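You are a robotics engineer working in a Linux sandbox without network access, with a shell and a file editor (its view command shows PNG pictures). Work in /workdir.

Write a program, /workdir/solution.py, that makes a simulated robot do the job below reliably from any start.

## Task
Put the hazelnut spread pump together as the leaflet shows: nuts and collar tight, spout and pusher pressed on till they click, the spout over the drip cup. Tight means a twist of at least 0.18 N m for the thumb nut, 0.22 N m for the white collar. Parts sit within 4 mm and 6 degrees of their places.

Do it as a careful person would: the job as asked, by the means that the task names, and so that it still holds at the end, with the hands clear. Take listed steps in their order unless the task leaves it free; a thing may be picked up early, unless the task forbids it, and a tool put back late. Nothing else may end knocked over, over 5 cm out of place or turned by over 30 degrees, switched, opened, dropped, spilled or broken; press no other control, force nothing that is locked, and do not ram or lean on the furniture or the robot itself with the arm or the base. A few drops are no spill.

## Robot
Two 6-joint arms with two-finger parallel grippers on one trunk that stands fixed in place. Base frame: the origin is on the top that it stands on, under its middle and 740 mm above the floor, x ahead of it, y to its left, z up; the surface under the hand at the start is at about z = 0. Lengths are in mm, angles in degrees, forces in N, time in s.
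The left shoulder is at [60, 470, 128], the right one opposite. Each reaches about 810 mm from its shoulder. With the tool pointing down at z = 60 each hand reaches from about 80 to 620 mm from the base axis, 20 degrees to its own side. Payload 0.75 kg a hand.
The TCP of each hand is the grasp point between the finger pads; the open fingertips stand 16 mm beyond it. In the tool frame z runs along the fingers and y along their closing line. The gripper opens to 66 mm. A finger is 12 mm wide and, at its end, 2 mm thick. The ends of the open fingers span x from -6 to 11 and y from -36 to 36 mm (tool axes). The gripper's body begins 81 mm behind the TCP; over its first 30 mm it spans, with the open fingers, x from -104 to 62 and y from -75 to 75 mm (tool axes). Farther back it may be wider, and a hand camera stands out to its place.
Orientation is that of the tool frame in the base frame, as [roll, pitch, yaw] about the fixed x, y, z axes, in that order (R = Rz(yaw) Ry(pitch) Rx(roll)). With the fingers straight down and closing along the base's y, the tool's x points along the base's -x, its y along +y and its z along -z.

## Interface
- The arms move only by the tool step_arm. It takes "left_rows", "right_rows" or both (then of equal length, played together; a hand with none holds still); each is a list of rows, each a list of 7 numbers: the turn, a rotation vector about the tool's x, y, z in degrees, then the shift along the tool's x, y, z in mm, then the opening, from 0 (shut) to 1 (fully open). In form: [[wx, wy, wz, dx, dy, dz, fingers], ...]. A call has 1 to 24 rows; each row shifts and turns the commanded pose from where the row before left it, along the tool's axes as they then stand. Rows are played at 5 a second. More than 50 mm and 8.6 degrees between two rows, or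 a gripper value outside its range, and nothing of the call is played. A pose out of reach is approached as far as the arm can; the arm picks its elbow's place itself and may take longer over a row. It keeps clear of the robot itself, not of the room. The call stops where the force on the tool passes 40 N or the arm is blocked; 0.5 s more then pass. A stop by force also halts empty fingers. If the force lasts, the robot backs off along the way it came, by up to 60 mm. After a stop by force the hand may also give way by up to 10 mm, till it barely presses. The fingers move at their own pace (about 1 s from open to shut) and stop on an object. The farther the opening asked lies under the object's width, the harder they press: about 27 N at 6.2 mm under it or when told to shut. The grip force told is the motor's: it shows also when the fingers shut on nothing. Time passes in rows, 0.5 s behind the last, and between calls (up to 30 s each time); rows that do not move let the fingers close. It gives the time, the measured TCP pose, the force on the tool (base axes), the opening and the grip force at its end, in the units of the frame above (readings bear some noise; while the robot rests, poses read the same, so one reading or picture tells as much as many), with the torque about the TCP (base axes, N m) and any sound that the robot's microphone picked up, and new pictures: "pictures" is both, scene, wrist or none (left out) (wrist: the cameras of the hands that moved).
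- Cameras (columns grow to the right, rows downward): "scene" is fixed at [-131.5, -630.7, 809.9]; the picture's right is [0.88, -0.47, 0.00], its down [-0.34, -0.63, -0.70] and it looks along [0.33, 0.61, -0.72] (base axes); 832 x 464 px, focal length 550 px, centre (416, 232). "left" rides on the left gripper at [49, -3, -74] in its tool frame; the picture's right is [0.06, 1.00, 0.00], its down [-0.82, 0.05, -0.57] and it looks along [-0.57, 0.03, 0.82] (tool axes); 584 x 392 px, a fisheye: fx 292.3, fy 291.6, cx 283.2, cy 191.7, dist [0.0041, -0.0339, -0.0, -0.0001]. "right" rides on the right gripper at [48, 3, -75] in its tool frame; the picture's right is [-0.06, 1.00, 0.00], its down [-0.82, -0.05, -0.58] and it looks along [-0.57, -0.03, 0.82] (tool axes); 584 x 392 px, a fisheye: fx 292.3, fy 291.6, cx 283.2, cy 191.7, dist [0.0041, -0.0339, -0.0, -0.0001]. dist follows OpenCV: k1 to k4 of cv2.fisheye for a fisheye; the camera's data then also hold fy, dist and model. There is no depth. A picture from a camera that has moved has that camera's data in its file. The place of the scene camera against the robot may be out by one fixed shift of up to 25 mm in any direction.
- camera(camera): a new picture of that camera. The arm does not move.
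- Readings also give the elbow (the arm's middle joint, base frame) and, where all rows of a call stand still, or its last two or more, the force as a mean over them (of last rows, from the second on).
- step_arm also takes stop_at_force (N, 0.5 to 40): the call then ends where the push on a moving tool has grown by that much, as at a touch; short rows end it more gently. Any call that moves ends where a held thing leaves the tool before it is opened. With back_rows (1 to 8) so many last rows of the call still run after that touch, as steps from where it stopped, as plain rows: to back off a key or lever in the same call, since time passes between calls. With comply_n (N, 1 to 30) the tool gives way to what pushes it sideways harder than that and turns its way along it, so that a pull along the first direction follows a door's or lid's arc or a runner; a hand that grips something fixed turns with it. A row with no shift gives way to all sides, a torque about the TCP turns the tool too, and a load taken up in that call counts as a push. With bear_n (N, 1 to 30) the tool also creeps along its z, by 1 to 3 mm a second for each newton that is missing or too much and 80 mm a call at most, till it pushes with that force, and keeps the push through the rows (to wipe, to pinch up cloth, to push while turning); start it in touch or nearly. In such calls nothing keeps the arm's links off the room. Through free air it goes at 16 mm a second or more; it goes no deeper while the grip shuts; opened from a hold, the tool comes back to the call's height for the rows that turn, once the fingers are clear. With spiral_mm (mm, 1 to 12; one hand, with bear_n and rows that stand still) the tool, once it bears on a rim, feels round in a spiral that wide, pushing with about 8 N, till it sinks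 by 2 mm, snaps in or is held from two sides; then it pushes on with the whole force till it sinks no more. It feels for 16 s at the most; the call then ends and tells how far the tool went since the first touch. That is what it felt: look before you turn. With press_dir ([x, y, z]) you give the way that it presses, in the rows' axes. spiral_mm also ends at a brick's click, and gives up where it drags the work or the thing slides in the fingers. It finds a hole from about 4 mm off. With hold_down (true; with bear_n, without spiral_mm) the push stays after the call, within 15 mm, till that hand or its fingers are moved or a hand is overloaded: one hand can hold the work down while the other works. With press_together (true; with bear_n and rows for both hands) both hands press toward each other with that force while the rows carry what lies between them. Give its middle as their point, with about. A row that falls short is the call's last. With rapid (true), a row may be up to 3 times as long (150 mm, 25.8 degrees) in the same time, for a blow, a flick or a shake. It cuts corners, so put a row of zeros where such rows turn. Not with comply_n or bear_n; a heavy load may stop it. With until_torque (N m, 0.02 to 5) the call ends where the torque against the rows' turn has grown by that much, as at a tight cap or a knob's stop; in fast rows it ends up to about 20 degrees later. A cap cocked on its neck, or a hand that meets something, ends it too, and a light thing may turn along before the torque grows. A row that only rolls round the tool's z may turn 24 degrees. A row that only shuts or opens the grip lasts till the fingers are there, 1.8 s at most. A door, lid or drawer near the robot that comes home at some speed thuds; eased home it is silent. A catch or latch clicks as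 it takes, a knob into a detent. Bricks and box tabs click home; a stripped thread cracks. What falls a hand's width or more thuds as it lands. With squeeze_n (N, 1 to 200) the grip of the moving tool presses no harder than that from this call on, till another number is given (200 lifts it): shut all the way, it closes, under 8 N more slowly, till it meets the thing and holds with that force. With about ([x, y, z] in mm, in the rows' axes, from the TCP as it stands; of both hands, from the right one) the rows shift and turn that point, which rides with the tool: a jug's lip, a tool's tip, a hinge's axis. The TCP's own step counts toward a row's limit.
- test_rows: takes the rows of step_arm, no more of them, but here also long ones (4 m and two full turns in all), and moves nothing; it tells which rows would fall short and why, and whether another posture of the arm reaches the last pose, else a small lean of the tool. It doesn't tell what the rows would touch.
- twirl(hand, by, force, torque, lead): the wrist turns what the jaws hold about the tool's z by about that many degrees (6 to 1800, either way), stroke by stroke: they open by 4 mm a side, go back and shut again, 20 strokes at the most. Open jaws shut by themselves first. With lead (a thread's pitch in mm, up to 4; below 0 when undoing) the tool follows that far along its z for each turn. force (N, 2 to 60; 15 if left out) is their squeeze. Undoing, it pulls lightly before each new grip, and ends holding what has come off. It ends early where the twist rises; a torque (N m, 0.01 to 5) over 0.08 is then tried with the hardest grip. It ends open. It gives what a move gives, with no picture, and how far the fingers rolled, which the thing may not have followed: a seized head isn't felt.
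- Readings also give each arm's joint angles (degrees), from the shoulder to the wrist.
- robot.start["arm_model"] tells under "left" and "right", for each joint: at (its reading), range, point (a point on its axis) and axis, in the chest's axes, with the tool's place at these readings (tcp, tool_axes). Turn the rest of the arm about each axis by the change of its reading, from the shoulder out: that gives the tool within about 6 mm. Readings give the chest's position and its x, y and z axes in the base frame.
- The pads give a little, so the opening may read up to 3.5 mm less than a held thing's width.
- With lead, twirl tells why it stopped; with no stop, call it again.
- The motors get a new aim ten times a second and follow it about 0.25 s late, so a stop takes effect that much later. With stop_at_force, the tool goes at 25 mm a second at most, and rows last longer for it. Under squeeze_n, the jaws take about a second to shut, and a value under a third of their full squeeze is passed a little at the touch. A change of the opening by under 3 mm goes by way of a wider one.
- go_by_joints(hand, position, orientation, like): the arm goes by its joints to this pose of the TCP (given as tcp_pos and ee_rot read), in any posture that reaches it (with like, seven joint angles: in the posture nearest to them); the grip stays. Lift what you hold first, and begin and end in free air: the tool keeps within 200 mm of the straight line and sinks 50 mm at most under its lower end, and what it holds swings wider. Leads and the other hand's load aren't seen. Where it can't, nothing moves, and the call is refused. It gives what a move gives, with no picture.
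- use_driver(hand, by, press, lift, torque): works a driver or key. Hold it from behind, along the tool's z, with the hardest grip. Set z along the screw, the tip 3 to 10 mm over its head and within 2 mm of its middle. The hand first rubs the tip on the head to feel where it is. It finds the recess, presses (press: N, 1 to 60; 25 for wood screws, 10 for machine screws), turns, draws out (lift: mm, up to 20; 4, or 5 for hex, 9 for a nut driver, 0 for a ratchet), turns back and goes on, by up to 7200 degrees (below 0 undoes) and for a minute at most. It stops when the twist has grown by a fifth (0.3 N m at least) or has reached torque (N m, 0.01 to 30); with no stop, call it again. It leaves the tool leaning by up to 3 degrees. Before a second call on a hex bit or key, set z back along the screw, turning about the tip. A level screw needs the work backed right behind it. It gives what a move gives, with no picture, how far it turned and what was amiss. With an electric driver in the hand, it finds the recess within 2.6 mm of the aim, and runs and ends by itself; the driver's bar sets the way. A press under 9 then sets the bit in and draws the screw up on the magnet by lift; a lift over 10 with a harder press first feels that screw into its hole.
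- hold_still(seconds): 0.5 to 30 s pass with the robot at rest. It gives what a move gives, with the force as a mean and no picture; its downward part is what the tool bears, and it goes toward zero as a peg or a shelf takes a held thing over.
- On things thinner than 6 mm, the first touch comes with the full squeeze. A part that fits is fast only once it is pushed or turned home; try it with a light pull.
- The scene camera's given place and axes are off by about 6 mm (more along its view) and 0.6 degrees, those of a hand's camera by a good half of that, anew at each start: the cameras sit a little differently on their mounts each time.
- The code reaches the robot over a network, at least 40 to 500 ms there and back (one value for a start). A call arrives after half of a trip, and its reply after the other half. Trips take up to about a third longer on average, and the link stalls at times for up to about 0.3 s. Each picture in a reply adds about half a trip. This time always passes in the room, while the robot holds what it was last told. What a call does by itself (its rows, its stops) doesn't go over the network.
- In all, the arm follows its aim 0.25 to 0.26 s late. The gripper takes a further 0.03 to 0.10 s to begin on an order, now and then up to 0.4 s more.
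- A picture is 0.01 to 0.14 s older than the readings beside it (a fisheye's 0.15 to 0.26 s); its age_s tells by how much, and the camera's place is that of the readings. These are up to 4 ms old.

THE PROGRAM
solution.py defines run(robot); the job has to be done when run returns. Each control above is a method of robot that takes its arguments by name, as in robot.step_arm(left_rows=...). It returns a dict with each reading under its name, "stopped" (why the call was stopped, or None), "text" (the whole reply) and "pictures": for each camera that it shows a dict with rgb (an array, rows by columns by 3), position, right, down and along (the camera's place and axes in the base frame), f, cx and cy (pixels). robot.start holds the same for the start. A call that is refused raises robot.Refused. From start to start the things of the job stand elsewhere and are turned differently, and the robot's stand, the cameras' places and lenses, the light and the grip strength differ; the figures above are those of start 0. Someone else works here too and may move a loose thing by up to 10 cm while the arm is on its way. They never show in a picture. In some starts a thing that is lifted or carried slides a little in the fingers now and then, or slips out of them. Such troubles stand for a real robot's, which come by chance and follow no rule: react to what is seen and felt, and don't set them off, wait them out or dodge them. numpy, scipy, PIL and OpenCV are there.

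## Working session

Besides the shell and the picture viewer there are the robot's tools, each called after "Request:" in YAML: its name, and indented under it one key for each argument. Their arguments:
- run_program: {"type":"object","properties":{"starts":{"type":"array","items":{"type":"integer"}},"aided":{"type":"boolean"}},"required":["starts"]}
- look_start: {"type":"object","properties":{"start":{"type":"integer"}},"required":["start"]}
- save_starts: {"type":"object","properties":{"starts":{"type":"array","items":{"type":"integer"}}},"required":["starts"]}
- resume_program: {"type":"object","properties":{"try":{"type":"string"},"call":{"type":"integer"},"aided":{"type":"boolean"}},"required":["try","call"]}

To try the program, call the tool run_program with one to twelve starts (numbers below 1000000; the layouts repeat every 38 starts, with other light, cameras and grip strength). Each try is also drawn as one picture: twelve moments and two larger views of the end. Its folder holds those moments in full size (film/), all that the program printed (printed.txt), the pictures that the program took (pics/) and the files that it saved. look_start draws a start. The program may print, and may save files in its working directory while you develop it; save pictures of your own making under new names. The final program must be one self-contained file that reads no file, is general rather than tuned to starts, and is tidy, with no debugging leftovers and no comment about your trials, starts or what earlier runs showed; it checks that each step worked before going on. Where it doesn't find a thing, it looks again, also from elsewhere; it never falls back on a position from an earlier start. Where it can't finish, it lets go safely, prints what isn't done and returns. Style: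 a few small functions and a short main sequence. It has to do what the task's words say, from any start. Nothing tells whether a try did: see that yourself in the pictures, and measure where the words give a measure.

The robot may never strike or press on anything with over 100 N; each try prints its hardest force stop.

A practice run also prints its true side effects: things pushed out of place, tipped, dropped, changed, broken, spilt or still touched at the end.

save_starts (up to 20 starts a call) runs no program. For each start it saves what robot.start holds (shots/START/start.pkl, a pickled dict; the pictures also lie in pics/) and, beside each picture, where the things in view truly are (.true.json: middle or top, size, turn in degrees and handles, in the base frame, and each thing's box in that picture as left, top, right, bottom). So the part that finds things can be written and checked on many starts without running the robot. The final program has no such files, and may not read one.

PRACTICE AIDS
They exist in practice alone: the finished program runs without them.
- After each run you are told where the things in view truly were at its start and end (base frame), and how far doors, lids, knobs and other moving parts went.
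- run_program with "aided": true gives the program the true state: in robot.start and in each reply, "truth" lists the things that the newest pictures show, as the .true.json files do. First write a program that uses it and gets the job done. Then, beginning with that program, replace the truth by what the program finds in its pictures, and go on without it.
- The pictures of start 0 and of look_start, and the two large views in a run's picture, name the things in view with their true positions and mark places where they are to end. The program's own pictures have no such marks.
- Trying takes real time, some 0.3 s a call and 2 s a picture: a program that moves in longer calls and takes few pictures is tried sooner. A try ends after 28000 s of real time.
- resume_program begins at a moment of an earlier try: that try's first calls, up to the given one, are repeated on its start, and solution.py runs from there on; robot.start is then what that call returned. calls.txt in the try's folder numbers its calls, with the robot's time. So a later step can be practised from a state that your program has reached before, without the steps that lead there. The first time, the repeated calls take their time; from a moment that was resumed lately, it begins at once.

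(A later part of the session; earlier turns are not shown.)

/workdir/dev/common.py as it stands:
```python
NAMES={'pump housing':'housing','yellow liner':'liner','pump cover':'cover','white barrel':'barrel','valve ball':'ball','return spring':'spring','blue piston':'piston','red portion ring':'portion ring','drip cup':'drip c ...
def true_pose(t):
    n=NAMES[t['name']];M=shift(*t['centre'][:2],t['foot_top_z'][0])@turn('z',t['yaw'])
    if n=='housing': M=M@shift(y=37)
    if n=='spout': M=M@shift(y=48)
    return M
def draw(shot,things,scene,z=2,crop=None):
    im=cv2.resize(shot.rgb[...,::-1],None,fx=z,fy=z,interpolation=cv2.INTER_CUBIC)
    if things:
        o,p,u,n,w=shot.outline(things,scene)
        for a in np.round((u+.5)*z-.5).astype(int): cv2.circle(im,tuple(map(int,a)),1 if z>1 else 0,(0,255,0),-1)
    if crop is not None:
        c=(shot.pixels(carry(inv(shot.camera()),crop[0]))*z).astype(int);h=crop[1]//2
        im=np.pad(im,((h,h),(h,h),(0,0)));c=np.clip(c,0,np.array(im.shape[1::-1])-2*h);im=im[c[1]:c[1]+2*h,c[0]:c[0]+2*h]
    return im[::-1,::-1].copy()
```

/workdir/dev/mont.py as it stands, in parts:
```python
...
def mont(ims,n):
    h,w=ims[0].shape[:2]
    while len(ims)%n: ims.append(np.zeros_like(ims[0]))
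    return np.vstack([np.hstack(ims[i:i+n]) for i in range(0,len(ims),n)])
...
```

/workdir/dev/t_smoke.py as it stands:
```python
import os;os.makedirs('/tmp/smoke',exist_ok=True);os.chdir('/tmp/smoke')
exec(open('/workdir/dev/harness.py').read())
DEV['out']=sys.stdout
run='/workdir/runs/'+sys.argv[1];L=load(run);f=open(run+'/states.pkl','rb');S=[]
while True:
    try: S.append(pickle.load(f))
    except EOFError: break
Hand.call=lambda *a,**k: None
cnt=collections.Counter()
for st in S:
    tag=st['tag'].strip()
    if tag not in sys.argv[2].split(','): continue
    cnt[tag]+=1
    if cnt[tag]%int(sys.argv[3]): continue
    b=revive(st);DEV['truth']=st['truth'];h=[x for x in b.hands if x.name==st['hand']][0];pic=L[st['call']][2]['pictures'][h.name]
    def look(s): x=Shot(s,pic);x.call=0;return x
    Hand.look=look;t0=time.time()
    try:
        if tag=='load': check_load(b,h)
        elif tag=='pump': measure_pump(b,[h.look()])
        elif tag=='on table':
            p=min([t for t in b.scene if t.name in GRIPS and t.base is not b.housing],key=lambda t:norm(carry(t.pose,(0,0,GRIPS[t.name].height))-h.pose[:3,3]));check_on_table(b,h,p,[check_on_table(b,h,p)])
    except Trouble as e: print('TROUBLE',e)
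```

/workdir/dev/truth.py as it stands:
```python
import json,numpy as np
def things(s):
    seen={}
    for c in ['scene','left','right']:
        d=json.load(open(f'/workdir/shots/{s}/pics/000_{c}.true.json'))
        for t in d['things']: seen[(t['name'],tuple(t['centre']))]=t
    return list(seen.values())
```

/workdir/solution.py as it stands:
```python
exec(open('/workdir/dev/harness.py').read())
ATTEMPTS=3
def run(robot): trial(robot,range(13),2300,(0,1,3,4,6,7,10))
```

```bash
cd /workdir/dev && export OMP_NUM_THREADS=1; timeout 400 python3 t_smoke.py 031_start95 "on table" 1 2>&1 | sed 's/array//g; s/  */ /g' | grep -n "t90" | head -6 | cut -c1-150; cat /tmp/o1.txt; timeout 200 python3 fake.py 4 2>&1 | tail -5 | cut -c1-250
```

```text
29:[486 0] <29> on table 0.39 [ 2.4 -2.4 0. ] | mine-true [1.7 6. 0.8] t90.0/90
30:[486 0] <30> on table 0.41 [-1.7 -3.6 -0.1] | mine-true [0.1 2.4 0.7] t90.0/90
31:[552 0] <31> on table 0.39 [-2.6 3.7 -0. ] | mine-true [270.2 231.9 0.8] t90.0/90
32:[552 0] <32> on table 0.37 [-0. 2.1 -0. ] | mine-true [270.2 234. 0.8] t90.0/90
33:[552 0] <33> on table 0.38 [0.3 0.4 0. ] | mine-true [270.4 234.5 0.8] t90.0/90
34:[554 0] <34> on table 0.36 [-2.3 8.7 -0. ] | mine-true [270. 236.9 0.8] t90.0/90
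95 89s  spri m0.22 [0. 4. 1.] t90/90
4 T 1354 calls 713 pics 147 asked 1 cpu 41 settle 3.5/8 room [] | drip 2.0l0 69s | line 2.2l16 67s | cove 3.5l24 74s | thum 4.1l32 sr-150:150/0 177s | thum 0.9l8 sl-150:150/0 183s | barr 1.9r24 76s | ball 2.5r16 46s | spri 3.2r24 67s | pist 1.4r24 64
```

```bash
cd /workdir && sleep 45; cat /tmp/o1.txt; cat dev/build.py; python3 dev/build.py solution.py; wc solution.py; python3 -m pyflakes solution.py 2>&1 | head; grep -n "note(\|# dev\|LOG" solution.py; awk 'length>140' solution.py | wc -l
```

```text
95 89s  spri m0.22 [0. 4. 1.] t90/90
80 98s  
"""build.py OUT: joins the src modules into one file without the development lines."""
import glob,sys,ast
parts=[]
for f in sorted(glob.glob('/workdir/src/*.py')):
    parts.append(''.join(l for l in open(f) if not l.rstrip().endswith('# dev')).strip('\n'))
s='\n\n\n'.join(parts)+'\n';ast.parse(s);assert 'note(' not in s and 'LOG' not in s
open(sys.argv[1],'w').write(s);print(len(s.splitlines()),'lines')
1557 lines
 1557  9945 79634 solution.py
python3.13: No module named pyflakes
2
```

```bash
cd /workdir && cat > dev/unused.py <<'EOF'
import ast,sys,collections,re
s=open(sys.argv[1]).read();t=ast.parse(s);defs=[]
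for n in ast.walk(t):
    if isinstance(n,(ast.FunctionDef,ast.ClassDef)): defs.append(n.name)
    elif isinstance(n,(ast.Import,ast.ImportFrom)): defs+=[a.asname or a.name for a in n.names]
    elif isinstance(n,ast.Name) and isinstance(n.ctx,ast.Store): defs.append(n.id)
    elif isinstance(n,ast.Attribute) and isinstance(n.ctx,ast.Store): defs.append(n.attr)
loads=collections.Counter([n.id for n in ast.walk(t) if isinstance(n,ast.Name) and isinstance(n.ctx,ast.Load)]+[n.attr for n in ast.walk(t) if isinstance(n,ast.Attribute) and isinstance(n.ctx,ast.Load)])
print('unused',sorted({d for d in defs if not loads[d]}))
import builtins
args={a.arg for n in ast.walk(t) if isinstance(n,ast.arguments) for a in n.args+n.kwonlyargs+[x for x in (n.vararg,n.kwarg) if x]}|{n.name for n in ast.walk(t) if isinstance(n,ast.ExceptHandler) and n.name}
print('undefined',sorted({n.id for n in ast.walk(t) if isinstance(n,ast.Name) and isinstance(n.ctx,ast.Load)}-set(defs)-args-set(dir(builtins))))
EOF
python3 dev/unused.py solution.py; sleep 20; cat /tmp/o1.txt; pgrep -f t_survey; cp -r src dev/src032
```

```text
unused ['_', 'run']
undefined []
95 89s  spri m0.22 [0. 4. 1.] t90/90
80 98s  
110 77s  
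```

Request:
run_program:
  starts: [118,133,148,151,114,116,119,121,122,125,126,127]

```text
start 118: the program ran to its end; ended at 1414 s after 892 calls; force stops 0; side effects: none; picture: runs/032_start118/film.png
truly, at the start (base frame, mm): pump housing middle [353.0, -25.0, 64.0], turned -90.0 degrees; yellow liner middle [409.0, 229.0, 47.0], turned -99.0 degrees; pump cover middle [191.0, 295.0, 12.0], turned -63.0 degrees; white barrel middle [513.0, -119.0, 61.0], turned -71.0 degrees; valve ball middle [418.0, -353.0, 35.0], turned -83.0 degrees; return spring middle [218.0, -419.0, 35.0], turned 115.0 degrees; blue piston middle [578.0, -151.0, 46.0], turned 44.0 degrees; red portion ring middle [292.0, -225.0, 8.0], turned -141.0 degrees; drip cup middle [444.0, 352.0, 9.0], turned 38.0 degrees; thumb nut middle [460.0, 103.0, 8.0], turned 153.0 degrees; thumb nut middle [330.0, 430.0, 8.0], turned -91.0 degrees; white collar middle [527.0, 18.0, 14.0], turned -119.0 degrees; steel spout middle [133.0, -58.0, 18.0], turned 60.0 degrees; brown pusher middle [219.0, -297.0, 11.0], turned 144.0 degrees; draining block middle [406.0, -261.0, 14.0], turned -83.0 degrees; pump leaflet middle [649.0, 310.0, 133.0], turned -96.0 degrees
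truly, at the end (base frame, mm): pump housing middle [353.0, -25.0, 64.0], turned -90.0 degrees; yellow liner middle [389.0, -25.0, 60.0], turned -141.0 degrees; pump cover middle [391.0, -24.0, 119.0], turned 90.0 degrees; white barrel middle [390.0, -25.0, 84.0], turned -60.0 degrees; blue piston middle [390.0, -24.0, 145.0], turned 63.0 degrees; red portion ring middle [390.0, -25.0, 157.0], turned -141.0 degrees; drip cup middle [289.0, -25.0, 16.0], turned -90.0 degrees; thumb nut middle [391.0, -97.0, 121.0], turned 120.0 degrees; thumb nut middle [390.0, 47.0, 121.0], turned -155.0 degrees; white collar middle [391.0, -24.0, 135.0], turned -114.0 degrees; steel spout middle [342.0, -24.0, 195.0], turned -91.0 degrees; brown pusher middle [390.0, -24.0, 213.0], turned 94.0 degrees; draining block middle [406.0, -261.0, 14.0], turned -83.0 degrees
The pump is put together.

start 133: the program ran to its end; ended at 1833 s after 866 calls; force stops 5, the hardest at 52 N; side effects: none; picture: runs/032_start133/film.png
truly, at the start (base frame, mm): pump housing middle [235.0, 34.0, 64.0], turned 173.0 degrees; yellow liner middle [414.0, 152.0, 47.0], turned -82.0 degrees; pump cover middle [20.0, 254.0, 12.0], turned -103.0 degrees; white barrel middle [503.0, -197.0, 61.0], turned 159.0 degrees; valve ball middle [345.0, -423.0, 35.0], turned -90.0 degrees; return spring middle [245.0, -206.0, 11.0], turned 172.0 degrees; blue piston middle [220.0, -311.0, 46.0], turned 13.0 degrees; red portion ring middle [382.0, -105.0, 8.0], turned 56.0 degrees; drip cup middle [230.0, 385.0, 9.0], turned -41.0 degrees; thumb nut middle [124.0, 187.0, 8.0], turned -121.0 degrees; thumb nut middle [231.0, 259.0, 8.0], turned 94.0 degrees; white collar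 middle [249.0, -477.0, 14.0], turned 45.0 degrees; steel spout middle [235.0, -155.0, 18.0], turned 72.0 degrees; brown pusher middle [451.0, -311.0, 11.0], turned 75.0 degrees; draining block middle [345.0, -330.0, 14.0], turned -90.0 degrees; pump leaflet middle [581.0, 219.0, 133.0], turned -90.0 degrees
truly, at the end (base frame, mm): pump housing middle [235.0, 34.0, 64.0], turned 174.0 degrees; yellow liner middle [230.0, -2.0, 60.0], turned -92.0 degrees; pump cover middle [230.0, -3.0, 119.0], turned 174.0 degrees; white barrel middle [230.0, -3.0, 84.0], turned -166.0 degrees; return spring middle [225.0, -216.0, 11.0], turned -177.0 degrees; blue piston middle [227.0, -331.0, 46.0], turned 2.0 degrees; red portion ring middle [382.0, -105.0, 8.0], turned 56.0 degrees; drip cup middle [243.0, 98.0, 16.0], turned -6.0 degrees; thumb nut middle [302.0, -10.0, 121.0], turned -142.0 degrees; thumb nut middle [159.0, 5.0, 121.0], turned 44.0 degrees; white collar middle [249.0, -477.0, 14.0], turned 45.0 degrees; steel spout middle [238.0, -160.0, 18.0], turned 76.0 degrees; brown pusher middle [451.0, -311.0, 11.0], turned 75.0 degrees; draining block middle [350.0, -320.0, 14.0], turned -93.0 degrees
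Trouble: stopped in row 7 (left hand): the held thing left the tool; the commanded pose is now the measured one
Trouble: stopped in row 17 (right hand): the force on the tool passed its limit at 40 N (the readings are from after the stop); the commanded pose is now the measured one
Trouble: stopped in row 11 (right hand): the force on the tool passed its limit at 40 N (the readings are from after the stop); the commanded pose is now the measured one
Trouble: stopped in row 10 (right hand): the force on the tool passed its limit at 52 N (the readings are from after the stop); the commanded pose is now the measured one
Trouble: stopped in row 20 (right hand): the force on the tool passed its limit at 41 N (the readings are from after the stop); the commanded pose is now the measured one
Trouble: stopped in row 13 (right hand): the force on the tool passed its limit at 40 N (the readings are from after the stop); the commanded pose is now the measured one
Not done: spring, piston, collar, portion ring, spout, pusher

start 148: the program ran to its end; ended at 2172 s after 1256 calls; force stops 0; side effects: none; picture: runs/032_start148/film.png
truly, at the start (base frame, mm): pump housing middle [353.0, -25.0, 64.0], turned -90.0 degrees; yellow liner middle [264.0, 267.0, 47.0], turned -179.0 degrees; pump cover middle [434.0, 220.0, 12.0], turned -132.0 degrees; white barrel middle [578.0, -456.0, 61.0], turned -172.0 degrees; valve ball middle [527.0, -318.0, 35.0], turned -118.0 degrees; return spring middle [280.0, -236.0, 35.0], turned 137.0 degrees; blue piston middle [410.0, -186.0, 46.0], turned -79.0 degrees; red portion ring middle [498.0, -71.0, 8.0], turned 154.0 degrees; drip cup middle [410.0, 375.0, 9.0], turned 97.0 degrees; thumb nut middle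 [288.0, 404.0, 8.0], turned 155.0 degrees; thumb nut middle [140.0, 369.0, 8.0], turned -175.0 degrees; white collar middle [361.0, -479.0, 14.0], turned -19.0 degrees; steel spout middle [333.0, -243.0, 18.0], turned -3.0 degrees; brown pusher middle [190.0, -331.0, 11.0], turned -116.0 degrees; draining block middle [571.0, -236.0, 14.0], turned -118.0 degrees
truly, at the end (base frame, mm): pump housing middle [353.0, -25.0, 64.0], turned -90.0 degrees; pump cover middle [390.0, -26.0, 119.0], turned -91.0 degrees; red portion ring middle [390.0, -26.0, 157.0], turned 94.0 degrees; drip cup middle [288.0, -25.0, 16.0], turned 89.0 degrees; thumb nut middle [390.0, -97.0, 121.0], turned -45.0 degrees; thumb nut middle [391.0, 47.0, 121.0], turned -142.0 degrees; white collar middle [390.0, -26.0, 135.0], turned 34.0 degrees; steel spout middle [341.0, -26.0, 195.0], turned -90.0 degrees; brown pusher middle [389.0, -26.0, 213.0], turned 123.0 degrees
Trouble: the hand meets something
Trouble: the hand does not come to rest at its place
Trouble: the hand does not come to rest at its place
The pump is put together.

start 151: the program ran to its end; ended at 1708 s after 1106 calls; force stops 0; side effects: none; picture: runs/032_start151/film.png
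truly, at the start (base frame, mm): pump housing middle [243.0, 28.0, 64.0], turned -139.0 degrees; yellow liner middle [492.0, 9.0, 47.0], turned 166.0 degrees; pump cover middle [147.0, 284.0, 12.0], turned 166.0 degrees; white barrel middle [369.0, -156.0, 61.0], turned -172.0 degrees; valve ball middle [452.0, -305.0, 35.0], turned -90.0 degrees; return spring middle [333.0, 208.0, 35.0], turned -137.0 degrees; blue piston middle [559.0, -310.0, 10.0], turned 103.0 degrees; red portion ring middle [202.0, -156.0, 8.0], turned 77.0 degrees; drip cup middle [213.0, 509.0, 9.0], turned 19.0 degrees; thumb nut middle [466.0, 226.0, 8.0], turned 176.0 degrees; thumb nut middle [444.0, 409.0, 8.0], turned -62.0 degrees; white collar middle [635.0, -74.0, 14.0], turned -59.0 degrees; steel spout middle [349.0, -347.0, 18.0], turned 51.0 degrees; brown pusher middle [294.0, -189.0, 11.0], turned -166.0 degrees; draining block middle [452.0, -212.0, 14.0], turned -90.0 degrees
truly, at the end (base frame, mm): pump housing middle [243.0, 28.0, 64.0], turned -139.0 degrees; yellow liner middle [266.0, -2.0, 60.0], turned 104.0 degrees; pump cover middle [267.0, -1.0, 119.0], turned -139.0 degrees; blue piston middle [267.0, 0.0, 145.0], turned 29.0 degrees; red portion ring middle [267.0, 0.0, 157.0], turned 120.0 degrees; drip cup middle [201.0, 76.0, 16.0], turned -139.0 degrees; thumb nut middle [322.0, 47.0, 121.0], turned 135.0 degrees; thumb nut middle [213.0, -48.0, 121.0], turned -146.0 degrees; white collar middle [267.0, -1.0, 135.0], turned -54.0 degrees; steel spout middle [233.0, 35.0, 195.0], turned -137.0 degrees; brown pusher middle [266.0, 1.0, 213.0], turned -155.0 degrees
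Trouble: the hand meets something
Trouble: the hand does not come to rest at its place
The pump is put together.

start 114: the program ran to its end; ended at 1383 s after 883 calls; force stops 0; side effects: none; picture: runs/032_start114/film.png
truly, at the start (base frame, mm): pump housing middle [352.0, 30.0, 64.0], turned -84.0 degrees; yellow liner middle [389.0, 216.0, 47.0], turned 101.0 degrees; pump cover middle [110.0, 141.0, 12.0], turned 17.0 degrees; white barrel middle [154.0, 4.0, 61.0], turned -124.0 degrees; valve ball middle [326.0, -314.0, 35.0], turned -96.0 degrees; return spring middle [254.0, -417.0, 35.0], turned 163.0 degrees; blue piston middle [153.0, -173.0, 46.0], turned 83.0 degrees; red portion ring middle [-21.0, -202.0, 8.0], turned -116.0 degrees; drip cup middle [341.0, 355.0, 9.0], turned 120.0 degrees; thumb nut middle [211.0, 311.0, 8.0], turned -92.0 degrees; thumb nut middle [125.0, 263.0, 8.0], turned -43.0 degrees; white collar middle [159.0, -344.0, 14.0], turned 118.0 degrees; steel spout middle [531.0, -96.0, 18.0], turned 166.0 degrees; brown pusher middle [165.0, -243.0, 11.0], turned -156.0 degrees; draining block middle [336.0, -222.0, 14.0], turned -96.0 degrees; pump leaflet middle [589.0, 315.0, 133.0], turned -90.0 degrees
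truly, at the end (base frame, mm): pump housing middle [353.0, 29.0, 64.0], turned -84.0 degrees; yellow liner middle [390.0, 32.0, 60.0], turned 74.0 degrees; pump cover middle [391.0, 33.0, 119.0], turned 96.0 degrees; red portion ring middle [390.0, 33.0, 157.0], turned -180.0 degrees; drip cup middle [289.0, 21.0, 16.0], turned 96.0 degrees; thumb nut middle [398.0, -38.0, 121.0], turned -61.0 degrees; thumb nut middle [382.0, 105.0, 121.0], turned -39.0 degrees; white collar middle [391.0, 33.0, 135.0], turned -26.0 degrees; steel spout middle [341.0, 36.0, 195.0], turned -94.0 degrees; brown pusher middle [389.0, 33.0, 213.0], turned 109.0 degrees; draining block middle [336.0, -221.0, 14.0], turned -96.0 degrees
The pump is put together.

start 116: the program ran to its end; ended at 1494 s after 958 calls; force stops 0; side effects: none; picture: runs/032_start116/film.png
truly, at the start (base frame, mm): pump housing middle [324.0, 15.0, 64.0], turned -89.0 degrees; yellow liner middle [444.0, 211.0, 47.0], turned -85.0 degrees; pump cover middle [99.0, 187.0, 12.0], turned -159.0 degrees; white barrel middle [494.0, -301.0, 61.0], turned -43.0 degrees; valve ball middle [496.0, -195.0, 35.0], turned -108.0 degrees; return spring middle [187.0, 21.0, 35.0], turned -159.0 degrees; blue piston middle [419.0, -170.0, 46.0], turned 146.0 degrees; red portion ring middle [299.0, -410.0, 8.0], turned 76.0 degrees; drip cup middle [410.0, 448.0, 9.0], turned 134.0 degrees; thumb nut middle [351.0, 168.0, 8.0], turned -176.0 degrees; thumb nut middle [170.0, 343.0, 8.0], turned 153.0 degrees; white collar middle [366.0, -389.0, 14.0], turned -174.0 degrees; steel spout middle [170.0, -233.0, 18.0], turned -160.0 degrees; brown pusher middle [257.0, -252.0, 11.0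], turned 177.0 degrees; draining block middle [525.0, -107.0, 14.0], turned -108.0 degrees; pump leaflet middle [636.0, 352.0, 133.0], turned -89.0 degrees
truly, at the end (base frame, mm): pump housing middle [324.0, 16.0, 64.0], turned -89.0 degrees; yellow liner middle [361.0, 15.0, 60.0], turned -150.0 degrees; pump cover middle [361.0, 17.0, 119.0], turned -89.0 degrees; red portion ring middle [361.0, 17.0, 157.0], turned 88.0 degrees; drip cup middle [260.0, 13.0, 16.0], turned 91.0 degrees; thumb nut middle [362.0, -56.0, 121.0], turned 160.0 degrees; thumb nut middle [360.0, 88.0, 121.0], turned 111.0 degrees; white collar middle [361.0, 17.0, 135.0], turned -141.0 degrees; steel spout middle [311.0, 16.0, 195.0], turned -89.0 degrees; brown pusher middle [359.0, 17.0, 213.0], turned -171.0 degrees
Trouble: the collar is not where it was
The pump is put together.

start 119: the program ran to its end; ended at 1616 s after 875 calls; force stops 0; side effects: none; picture: runs/032_start119/film.png
truly, at the start (base frame, mm): pump housing middle [207.0, 4.0, 64.0], turned -73.0 degrees; yellow liner middle [448.0, 271.0, 47.0], turned 171.0 degrees; pump cover middle [97.0, 232.0, 12.0], turned -171.0 degrees; white barrel middle [295.0, -205.0, 61.0], turned -18.0 degrees; valve ball middle [394.0, -297.0, 35.0], turned -93.0 degrees; return spring middle [170.0, -288.0, 35.0], turned -127.0 degrees; blue piston middle [429.0, -442.0, 46.0], turned 9.0 degrees; red portion ring middle [326.0, -273.0, 8.0], turned 11.0 degrees; drip cup middle [403.0, 432.0, 9.0], turned 87.0 degrees; thumb nut middle [252.0, 278.0, 8.0], turned -44.0 degrees; thumb nut middle [455.0, 126.0, 8.0], turned 68.0 degrees; white collar middle [515.0, -3.0, 14.0], turned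 -148.0 degrees; steel spout middle [547.0, -280.0, 18.0], turned 34.0 degrees; brown pusher middle [274.0, -424.0, 11.0], turned 125.0 degrees; draining block middle [399.0, -204.0, 14.0], turned -93.0 degrees
truly, at the end (base frame, mm): pump housing middle [207.0, 4.0, 64.0], turned -73.0 degrees; yellow liner middle [242.0, 14.0, 60.0], turned 132.0 degrees; pump cover middle [243.0, 15.0, 119.0], turned -73.0 degrees; red portion ring middle [242.0, 15.0, 157.0], turned 75.0 degrees; drip cup middle [145.0, -13.0, 16.0], turned -73.0 degrees; thumb nut middle [221.0, 84.0, 121.0], turned -83.0 degrees; thumb nut middle [264.0, -53.0, 121.0], turned 12.0 degrees; white collar middle [243.0, 15.0, 135.0], turned -139.0 degrees; steel spout middle [195.0, 1.0, 195.0], turned -73.0 degrees; brown pusher middle [241.0, 15.0, 213.0], turned 141.0 degrees; draining block middle [399.0, -204.0, 14.0], turned -93.0 degrees
The pump is put together.

start 121: the program ran to its end; ended at 1506 s after 912 calls; force stops 0; side effects: none; picture: runs/032_start121/film.png
truly, at the start (base frame, mm): pump housing middle [316.0, -28.0, 64.0], turned -2.0 degrees; yellow liner middle [503.0, 381.0, 47.0], turned -101.0 degrees; pump cover middle [356.0, 217.0, 12.0], turned 95.0 degrees; white barrel middle [332.0, -189.0, 61.0], turned -129.0 degrees; valve ball middle [521.0, -363.0, 35.0], turned -81.0 degrees; return spring middle [412.0, -421.0, 35.0], turned -113.0 degrees; blue piston middle [241.0, -252.0, 46.0], turned -61.0 degrees; red portion ring middle [136.0, -271.0, 8.0], turned -128.0 degrees; drip cup middle [387.0, 381.0, 9.0], turned -38.0 degrees; thumb nut middle [531.0, 225.0, 8.0], turned 39.0 degrees; thumb nut middle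 [104.0, 266.0, 8.0], turned -106.0 degrees; white collar middle [526.0, -23.0, 14.0], turned 122.0 degrees; steel spout middle [239.0, -458.0, 18.0], turned -48.0 degrees; brown pusher middle [181.0, -162.0, 11.0], turned 78.0 degrees; draining block middle [507.0, -271.0, 14.0], turned -81.0 degrees
truly, at the end (base frame, mm): pump housing middle [317.0, -28.0, 64.0], turned -2.0 degrees; yellow liner middle [318.0, 8.0, 60.0], turned -122.0 degrees; pump cover middle [317.0, 9.0, 119.0], turned -2.0 degrees; red portion ring middle [317.0, 8.0, 157.0], turned 169.0 degrees; drip cup middle [315.0, -93.0, 16.0], turned 178.0 degrees; thumb nut middle [390.0, 6.0, 121.0], turned -40.0 degrees; thumb nut middle [246.0, 11.0, 121.0], turned -109.0 degrees; white collar middle [317.0, 9.0, 135.0], turned 113.0 degrees; steel spout middle [315.0, -41.0, 195.0], turned -2.0 degrees; brown pusher middle [317.0, 7.0, 213.0], turned 67.0 degrees
The pump is put together.

start 122: the program ran to its end; ended at 1885 s after 1185 calls; force stops 0; side effects: none; picture: runs/032_start122/film.png
truly, at the start (base frame, mm): pump housing middle [353.0, -25.0, 64.0], turned -90.0 degrees; yellow liner middle [581.0, -12.0, 47.0], turned -87.0 degrees; pump cover middle [312.0, 265.0, 12.0], turned -113.0 degrees; white barrel middle [187.0, -77.0, 61.0], turned -98.0 degrees; valve ball middle [340.0, -351.0, 35.0], turned -115.0 degrees; return spring middle [561.0, -235.0, 35.0], turned 93.0 degrees; blue piston middle [554.0, -329.0, 46.0], turned 169.0 degrees; red portion ring middle [266.0, 114.0, 8.0], turned 40.0 degrees; drip cup middle [474.0, 277.0, 9.0], turned -147.0 degrees; thumb nut middle [376.0, 408.0, 8.0], turned 174.0 degrees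; thumb nut middle [454.0, 104.0, 8.0], turned 14.0 degrees; white collar middle [180.0, -342.0, 14.0], turned -96.0 degrees; steel spout middle [577.0, -137.0, 18.0], turned 65.0 degrees; brown pusher middle [332.0, -441.0, 11.0], turned -10.0 degrees; draining block middle [379.0, -267.0, 14.0], turned -115.0 degrees
truly, at the end (base frame, mm): pump housing middle [354.0, -25.0, 64.0], turned -90.0 degrees; yellow liner middle [391.0, -24.0, 60.0], turned -59.0 degrees; pump cover middle [390.0, -24.0, 119.0], turned -91.0 degrees; blue piston middle [390.0, -24.0, 145.0], turned -166.0 degrees; red portion ring middle [390.0, -24.0, 157.0], turned 42.0 degrees; drip cup middle [289.0, -26.0, 16.0], turned -90.0 degrees; thumb nut middle [391.0, 47.0, 121.0], turned 108.0 degrees; thumb nut middle [390.0, -97.0, 121.0], turned -25.0 degrees; white collar middle [390.0, -24.0, 135.0], turned -31.0 degrees; steel spout middle [340.0, -25.0, 194.0], turned -88.0 degrees; brown pusher middle [388.0, -24.0, 213.0], turned 30.0 degrees; draining block middle [379.0, -267.0, 14.0], turned -115.0 degrees
Trouble: the hand does not come to rest at its place
Trouble: the hand does not come to rest at its place
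The pump is put together.

start 125: the program ran to its end; ended at 1467 s after 962 calls; force stops 0; side effects: none; picture: runs/032_start125/film.png
truly, at the start (base frame, mm): pump housing middle [325.0, -11.0, 64.0], turned -175.0 degrees; yellow liner middle [501.0, 56.0, 47.0], turned -9.0 degrees; pump cover middle [253.0, 272.0, 12.0], turned -171.0 degrees; white barrel middle [558.0, -275.0, 61.0], turned 23.0 degrees; valve ball middle [445.0, -373.0, 35.0], turned -90.0 degrees; return spring middle [514.0, -134.0, 35.0], turned -153.0 degrees; blue piston middle [284.0, -449.0, 46.0], turned 104.0 degrees; red portion ring middle [470.0, -81.0, 8.0], turned 178.0 degrees; drip cup middle [469.0, 184.0, 9.0], turned -175.0 degrees; thumb nut middle [298.0, 439.0, 8.0], turned -105.0 degrees; thumb nut middle [409.0, 279.0, 8.0], turned 71.0 degrees; white collar middle [324.0, -363.0, 14.0], turned 17.0 degrees; steel spout middle [165.0, -150.0, 18.0], turned 20.0 degrees; brown pusher middle [324.0, -276.0, 11.0], turned -62.0 degrees; draining block middle [445.0, -280.0, 14.0], turned -90.0 degrees; pump leaflet middle [685.0, 266.0, 133.0], turned -89.0 degrees
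truly, at the end (base frame, mm): pump housing middle [325.0, -11.0, 64.0], turned -176.0 degrees; yellow liner middle [327.0, -48.0, 60.0], turned -35.0 degrees; pump cover middle [328.0, -48.0, 119.0], turned -176.0 degrees; white barrel middle [328.0, -47.0, 84.0], turned 58.0 degrees; return spring middle [329.0, -48.0, 64.0], turned 117.0 degrees; blue piston middle [328.0, -47.0, 145.0], turned 161.0 degrees; red portion ring middle [328.0, -47.0, 157.0], turned 101.0 degrees; drip cup middle [318.0, 55.0, 16.0], turned -176.0 degrees; thumb nut middle [256.0, -53.0, 121.0], turned -173.0 degrees; thumb nut middle [399.0, -42.0, 121.0], turned 100.0 degrees; white collar middle [328.0, -48.0, 135.0], turned 28.0 degrees; steel spout middle [324.0, 2.0, 195.0], turned -176.0 degrees; brown pusher middle [327.0, -46.0, 213.0], turned -37.0 degrees; draining block middle [445.0, -280.0, 14.0], turned -90.0 degrees
Trouble: the thumb nut is not where it was
The pump is put together.

start 126: the program ran to its end; ended at 2116 s after 1227 calls; force stops 0; side effects: none; picture: runs/032_start126/film.png
truly, at the start (base frame, mm): pump housing middle [297.0, -28.0, 64.0], turned -90.0 degrees; yellow liner middle [326.0, 164.0, 47.0], turned 0.0 degrees; pump cover middle [141.0, 261.0, 12.0], turned -66.0 degrees; white barrel middle [118.0, -85.0, 61.0], turned -176.0 degrees; valve ball middle [369.0, -356.0, 35.0], turned -87.0 degrees; return spring middle [520.0, -141.0, 35.0], turned 52.0 degrees; blue piston middle [462.0, -263.0, 46.0], turned 132.0 degrees; red portion ring middle [272.0, -264.0, 8.0], turned -115.0 degrees; drip cup middle [277.0, 383.0, 9.0], turned -99.0 degrees; thumb nut middle [320.0, 293.0, 8.0], turned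 118.0 degrees; thumb nut middle [476.0, 198.0, 8.0], turned -116.0 degrees; white collar middle [214.0, -187.0, 14.0], turned 111.0 degrees; steel spout middle [637.0, -233.0, 18.0], turned 78.0 degrees; brown pusher middle [224.0, -454.0, 11.0], turned -165.0 degrees; draining block middle [365.0, -263.0, 14.0], turned -87.0 degrees; pump leaflet middle [613.0, 323.0, 133.0], turned -89.0 degrees
truly, at the end (base frame, mm): pump housing middle [298.0, -28.0, 64.0], turned -90.0 degrees; yellow liner middle [334.0, -29.0, 60.0], turned -49.0 degrees; pump cover middle [336.0, -29.0, 119.0], turned -90.0 degrees; return spring middle [335.0, -30.0, 64.0], turned 115.0 degrees; blue piston middle [335.0, -29.0, 145.0], turned 162.0 degrees; red portion ring middle [335.0, -29.0, 157.0], turned -99.0 degrees; drip cup middle [233.0, -29.0, 16.0], turned -90.0 degrees; thumb nut middle [335.0, 44.0, 121.0], turned -12.0 degrees; thumb nut middle [334.0, -100.0, 121.0], turned -163.0 degrees; white collar middle [336.0, -29.0, 135.0], turned 92.0 degrees; steel spout middle [285.0, -32.0, 194.0], turned -87.0 degrees; brown pusher middle [333.0, -29.0, 213.0], turned 14.0 degrees; draining block middle [365.0, -263.0, 14.0], turned -87.0 degrees
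Trouble: the thumb nut is not where it was
Trouble: the hand does not come to rest at its place
Trouble: the hand does not come to rest at its place
Trouble: the hand does not come to rest at its place
The pump is put together.

start 127: the program ran to its end; ended at 1613 s after 937 calls; force stops 0; side effects: none; picture: runs/032_start127/film.png
truly, at the start (base frame, mm): pump housing middle [372.0, -23.0, 64.0], turned -85.0 degrees; yellow liner middle [495.0, 160.0, 47.0], turned 61.0 degrees; pump cover middle [265.0, 289.0, 12.0], turned -161.0 degrees; white barrel middle [583.0, -115.0, 61.0], turned -149.0 degrees; valve ball middle [437.0, -389.0, 35.0], turned -90.0 degrees; return spring middle [367.0, -419.0, 35.0], turned 20.0 degrees; blue piston middle [481.0, -407.0, 46.0], turned 10.0 degrees; red portion ring middle [275.0, -364.0, 8.0], turned 28.0 degrees; drip cup middle [538.0, 343.0, 9.0], turned 171.0 degrees; thumb nut middle [91.0, 302.0, 8.0], turned -16.0 degrees; thumb nut middle [514.0, 261.0, 8.0], turned 34.0 degrees; white collar middle [78.0, -279.0, 14.0], turned -87.0 degrees; steel spout middle [264.0, -263.0, 18.0], turned -178.0 degrees; brown pusher middle [143.0, -125.0, 11.0], turned 46.0 degrees; draining block middle [436.0, -296.0, 14.0], turned -90.0 degrees
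truly, at the end (base frame, mm): pump housing middle [373.0, -23.0, 64.0], turned -85.0 degrees; yellow liner middle [409.0, -20.0, 60.0], turned 56.0 degrees; pump cover middle [410.0, -20.0, 119.0], turned -85.0 degrees; white barrel middle [409.0, -20.0, 84.0], turned -123.0 degrees; blue piston middle [409.0, -20.0, 145.0], turned 55.0 degrees; red portion ring middle [410.0, -20.0, 157.0], turned 22.0 degrees; drip cup middle [309.0, -29.0, 16.0], turned 95.0 degrees; thumb nut middle [403.0, 52.0, 121.0], turned 101.0 degrees; thumb nut middle [416.0, -91.0, 121.0], turned -7.0 degrees; white collar middle [410.0, -20.0, 135.0], turned 96.0 degrees; steel spout middle [361.0, -29.0, 195.0], turned -80.0 degrees; brown pusher middle [408.0, -21.0, 213.0], turned 31.0 degrees; draining block middle [435.0, -296.0, 14.0], turned -90.0 degrees
The pump is put together.
```

```bash
cd /workdir/runs; ls 032_start114; ls 032_start114/pics | wc -l; ls 032_start114/pics | tail -12; tail -62 032_start114/calls.txt | cut -c1-150
```

```text
calls.txt
film
film.png
pics
printed.txt
solution.py
292
894_right.json
894_right.png
897_right.json
897_right.png
902_right.json
902_right.png
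926_right.json
926_right.png
934_left.json
934_left.png
936_left.json
936_left.png
822 1290.8 s go_by_joints
823 1295.3 s step_arm
824 1296.7 s step_arm
825 1296.8 s camera
826 1298.5 s step_arm
827 1298.6 s camera
828 1300.2 s step_arm
829 1301.1 s go_by_joints
830 1306.5 s step_arm
831 1307.6 s step_arm
832 1307.7 s camera
833 1310.3 s step_arm
834 1311.6 s step_arm
835 1312.8 s step_arm
836 1313.0 s camera
837 1315.0 s step_arm
838 1317.1 s step_arm
839 1317.2 s camera
840 1319.9 s step_arm
841 1320.7 s go_by_joints
842 1325.7 s step_arm
843 1325.8 s camera
844 1328.3 s step_arm
845 1329.5 s step_arm
846 1330.8 s step_arm
847 1332.1 s step_arm
848 1333.3 s step_arm
849 1334.6 s step_arm
850 1335.8 s step_arm
851 1337.0 s step_arm
852 1338.3 s step_arm
853 1339.5 s step_arm
854 1340.8 s step_arm
855 1342.0 s step_arm
856 1343.2 s step_arm
857 1344.5 s step_arm
858 1345.7 s step_arm
859 1347.0 s step_arm
860 1348.2 s step_arm
861 1349.4 s step_arm
862 1350.7 s step_arm
863 1351.9 s step_arm
864 1353.0 s step_arm
865 1354.0 s step_arm
866 1356.1 s step_arm
867 1356.2 s camera
868 1358.2 s step_arm
869 1359.0 s go_by_joints
870 1363.2 s step_arm
871 1364.2 s step_arm
872 1365.0 s go_by_joints
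873 1369.2 s step_arm
874 1370.7 s step_arm
875 1370.8 s camera
876 1372.5 s step_arm
877 1372.7 s camera
878 1374.6 s step_arm
879 1375.4 s go_by_joints
880 1379.4 s step_arm
881 1380.2 s step_arm
882 1381.1 s go_by_joints
883 1382.8 s step_arm
```

View /workdir/runs/032_start133/film.png

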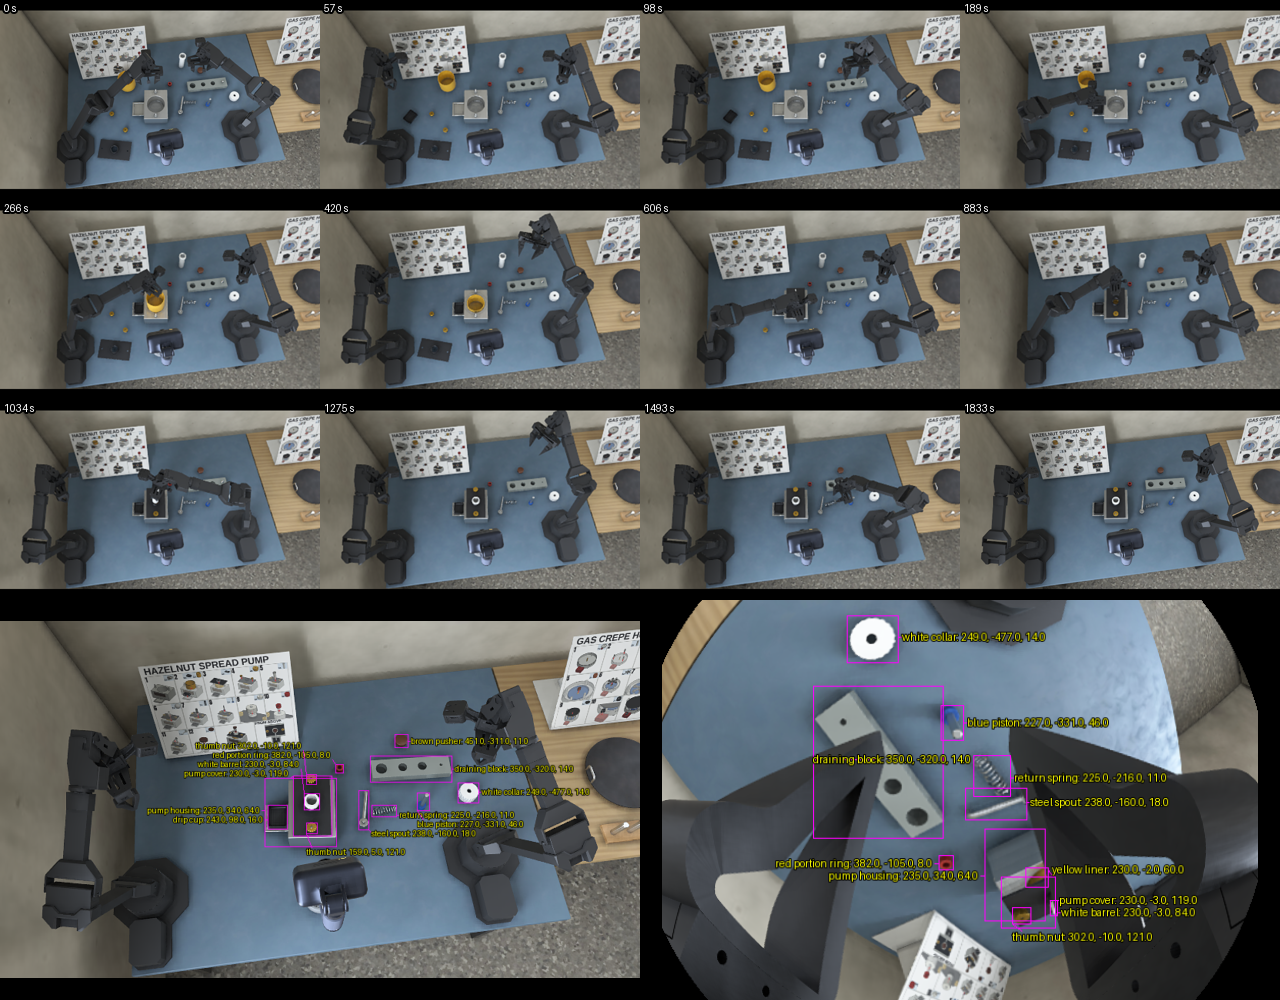

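```bash
cd /workdir/runs/032_start114 && ls pics/*.png | tail -24 | tr '\n' ' '; cat /workdir/dev/mont.py; cat pics/934_left.json | head -c 600; python3 - <<'EOF'
import glob,cv2,numpy as np
fs=sorted(glob.glob('pics/*.png'))[-18:]
ims=[]
for f in fs:
    im=cv2.imread(f)[40:392,110:470];im=cv2.resize(im,None,fx=.83,fy=.83,interpolation=cv2.INTER_AREA);cv2.putText(im,f[5:-4],(5,18),0,.6,(0,255,255),2);ims.append(im)
cv2.imwrite('/tmp/a.png',np.vstack([np.hstack(ims[i:i+6]) for i in range(0,18,6)]))
EOF
```

```text
pics/778_right.png pics/785_right.png pics/788_right.png pics/792_right.png pics/813_right.png pics/817_right.png pics/822_right.png pics/824_right.png pics/828_right.png pics/835_right.png pics/838_right.png pics/842_right.png pics/865_right.png pics/873_left.png pics/875_left.png pics/883_right.png pics/885_right.png pics/890_right.png pics/894_right.png pics/897_right.png pics/902_right.png pics/926_right.png pics/934_left.png pics/936_left.png import sys,pickle,numpy as np,cv2
def mont(ims,n):
    h,w=ims[0].shape[:2]
    while len(ims)%n: ims.append(np.zeros_like(ims[0]))
    return np.vstack([np.hstack(ims[i:i+n]) for i in range(0,len(ims),n)])
if __name__=='__main__':
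    cam=sys.argv[1]; ss=[int(a) for a in sys.argv[3:]]
    ims=[]
    for s in ss:
        im=pickle.load(open(f'shots/{s}/start.pkl','rb'))['pictures'][cam]['rgb'][:,:,::-1].copy()
        cv2.putText(im,str(s),(5,25),0,0.9,(0,255,255),2); ims.append(im)
    cv2.imwrite(sys.argv[2],mont(ims,2))
{"position": [332.4, 138.6, 309.2], "right": [0.6729, 0.7387, 0.038], "down": [0.5188, -0.508, 0.6876], "along": [0.5272, -0.443, -0.7251], "f": 292.3, "cx": 283.2, "cy": 191.7, "fy": 291.6, "dist": [0.0041, -0.0339, -0.0, -0.0001], "model": "fisheye", "age_s": 0.203}
```

View /tmp/a.png

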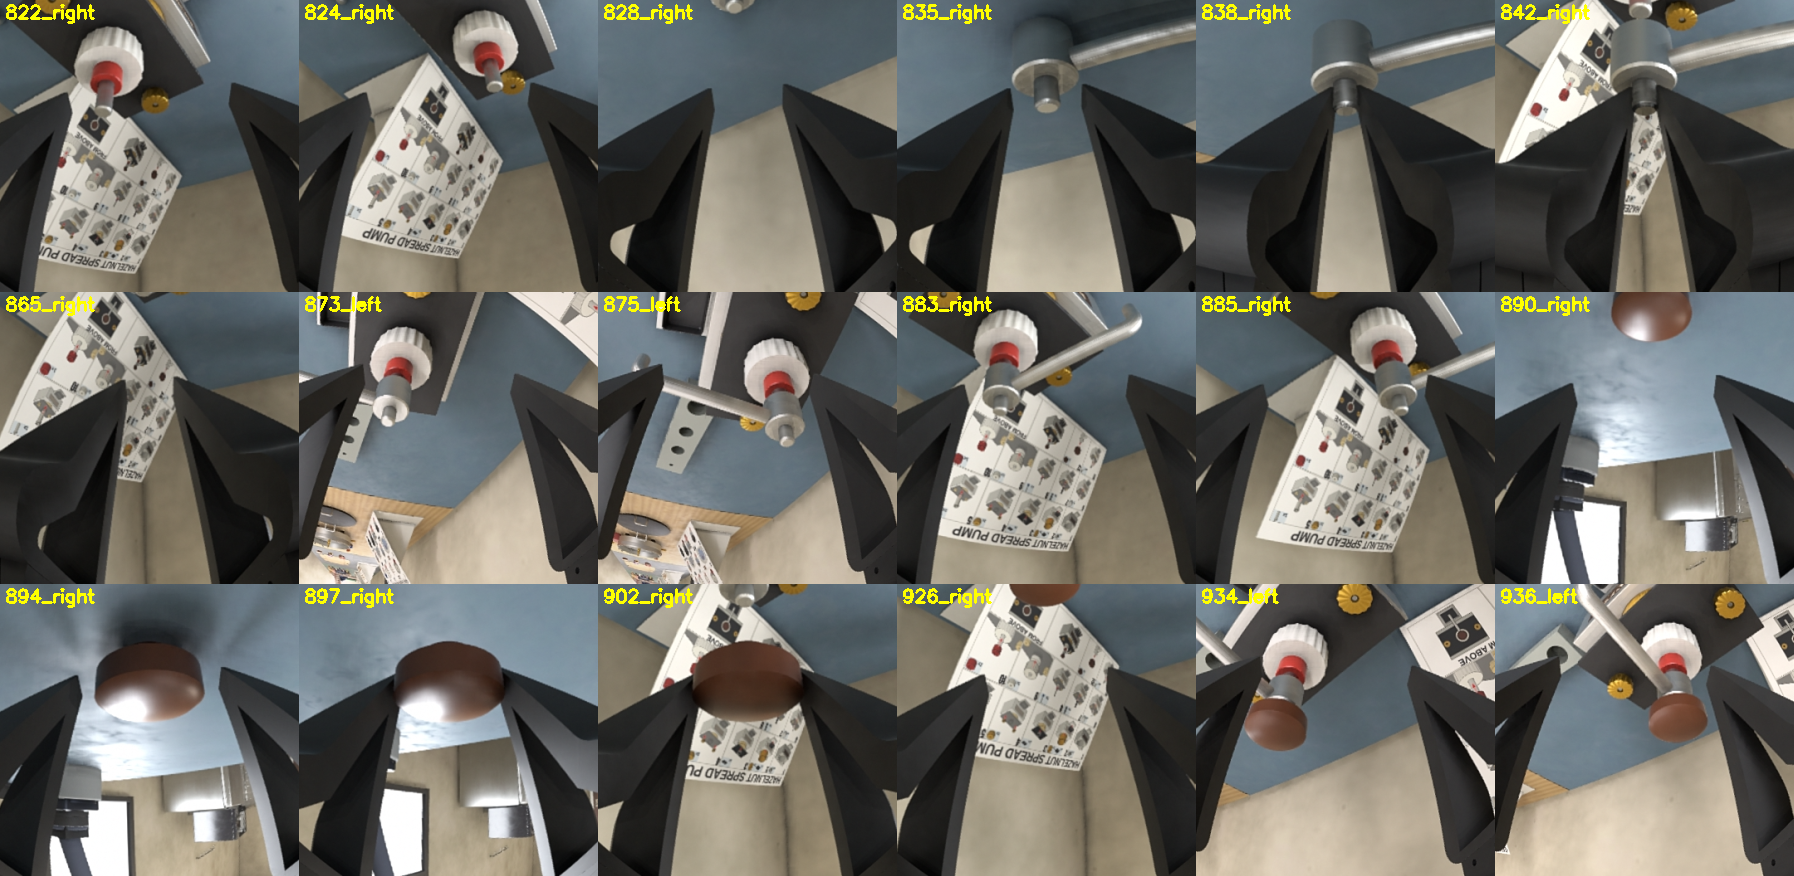

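```bash
cd /workdir/runs && cat > ../dev/before.py <<'EOF'
"""before.py RUN...: the last picture before each new survey in runs of the built program."""
import glob,sys,cv2,numpy as np,json,os
from mont import mont
ims=[]
for r in sys.argv[2:]:
    run='/workdir/runs/'+r.replace('_','_start');C=[l.split() for l in open(run+'/calls.txt') if l[0].isdigit()]
    cams=[i for i,c in enumerate(C) if c[3]=='camera'];fs=sorted(glob.glob(run+'/pics/*.png'),key=lambda f:int(os.path.basename(f).split('_')[0]))
    fs=[f for f in fs if not f.endswith('scene.png')][-len(cams):]
    k=26
    while k<len(cams)-25:
        if all(cams[k+j+1]-cams[k+j]<=3 for j in range(12)) and all('left' in f for f in fs[k:k+13]) and all('right' in f for f in fs[k+13:k+26]):
            print(r,'survey at call',C[cams[k]][0],C[cams[k]][1],'calls since last picture',cams[k]-cams[k-1])
            for j in range(k-int(sys.argv[1]),k):
                im=cv2.resize(cv2.imread(fs[j])[:,90:490],None,fx=.75,fy=.75,interpolation=cv2.INTER_AREA);cv2.putText(im,f'{r[4:]}:{C[cams[j]][0]}',(5,18),0,.6,(0,255,255),2);ims.append(im)
            k+=26
        else: k+=1
cv2.imwrite('/tmp/a.png',mont(ims,6))
EOF
cd ../dev && python3 before.py 1 032_148 032_151 032_122 032_126 032_133
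```

```text
032_148 survey at call 106 204.3 calls since last picture 15
032_148 survey at call 739 1314.7 calls since last picture 19
032_148 survey at call 864 1523.9 calls since last picture 17
032_151 survey at call 552 862.7 calls since last picture 18
032_151 survey at call 675 1055.8 calls since last picture 20
032_122 survey at call 598 973.6 calls since last picture 20
032_122 survey at call 723 1189.5 calls since last picture 19
032_126 survey at call 324 589.0 calls since last picture 8
032_126 survey at call 631 1123.8 calls since last picture 33
032_126 survey at call 727 1293.5 calls since last picture 33
032_126 survey at call 822 1459.5 calls since last picture 32
032_133 survey at call 170 342.0 calls since last picture 13
032_133 survey at call 590 1196.1 calls since last picture 9
032_133 survey at call 662 1356.4 calls since last picture 9
032_133 survey at call 729 1514.9 calls since last picture 10
032_133 survey at call 796 1670.4 calls since last picture 10
```

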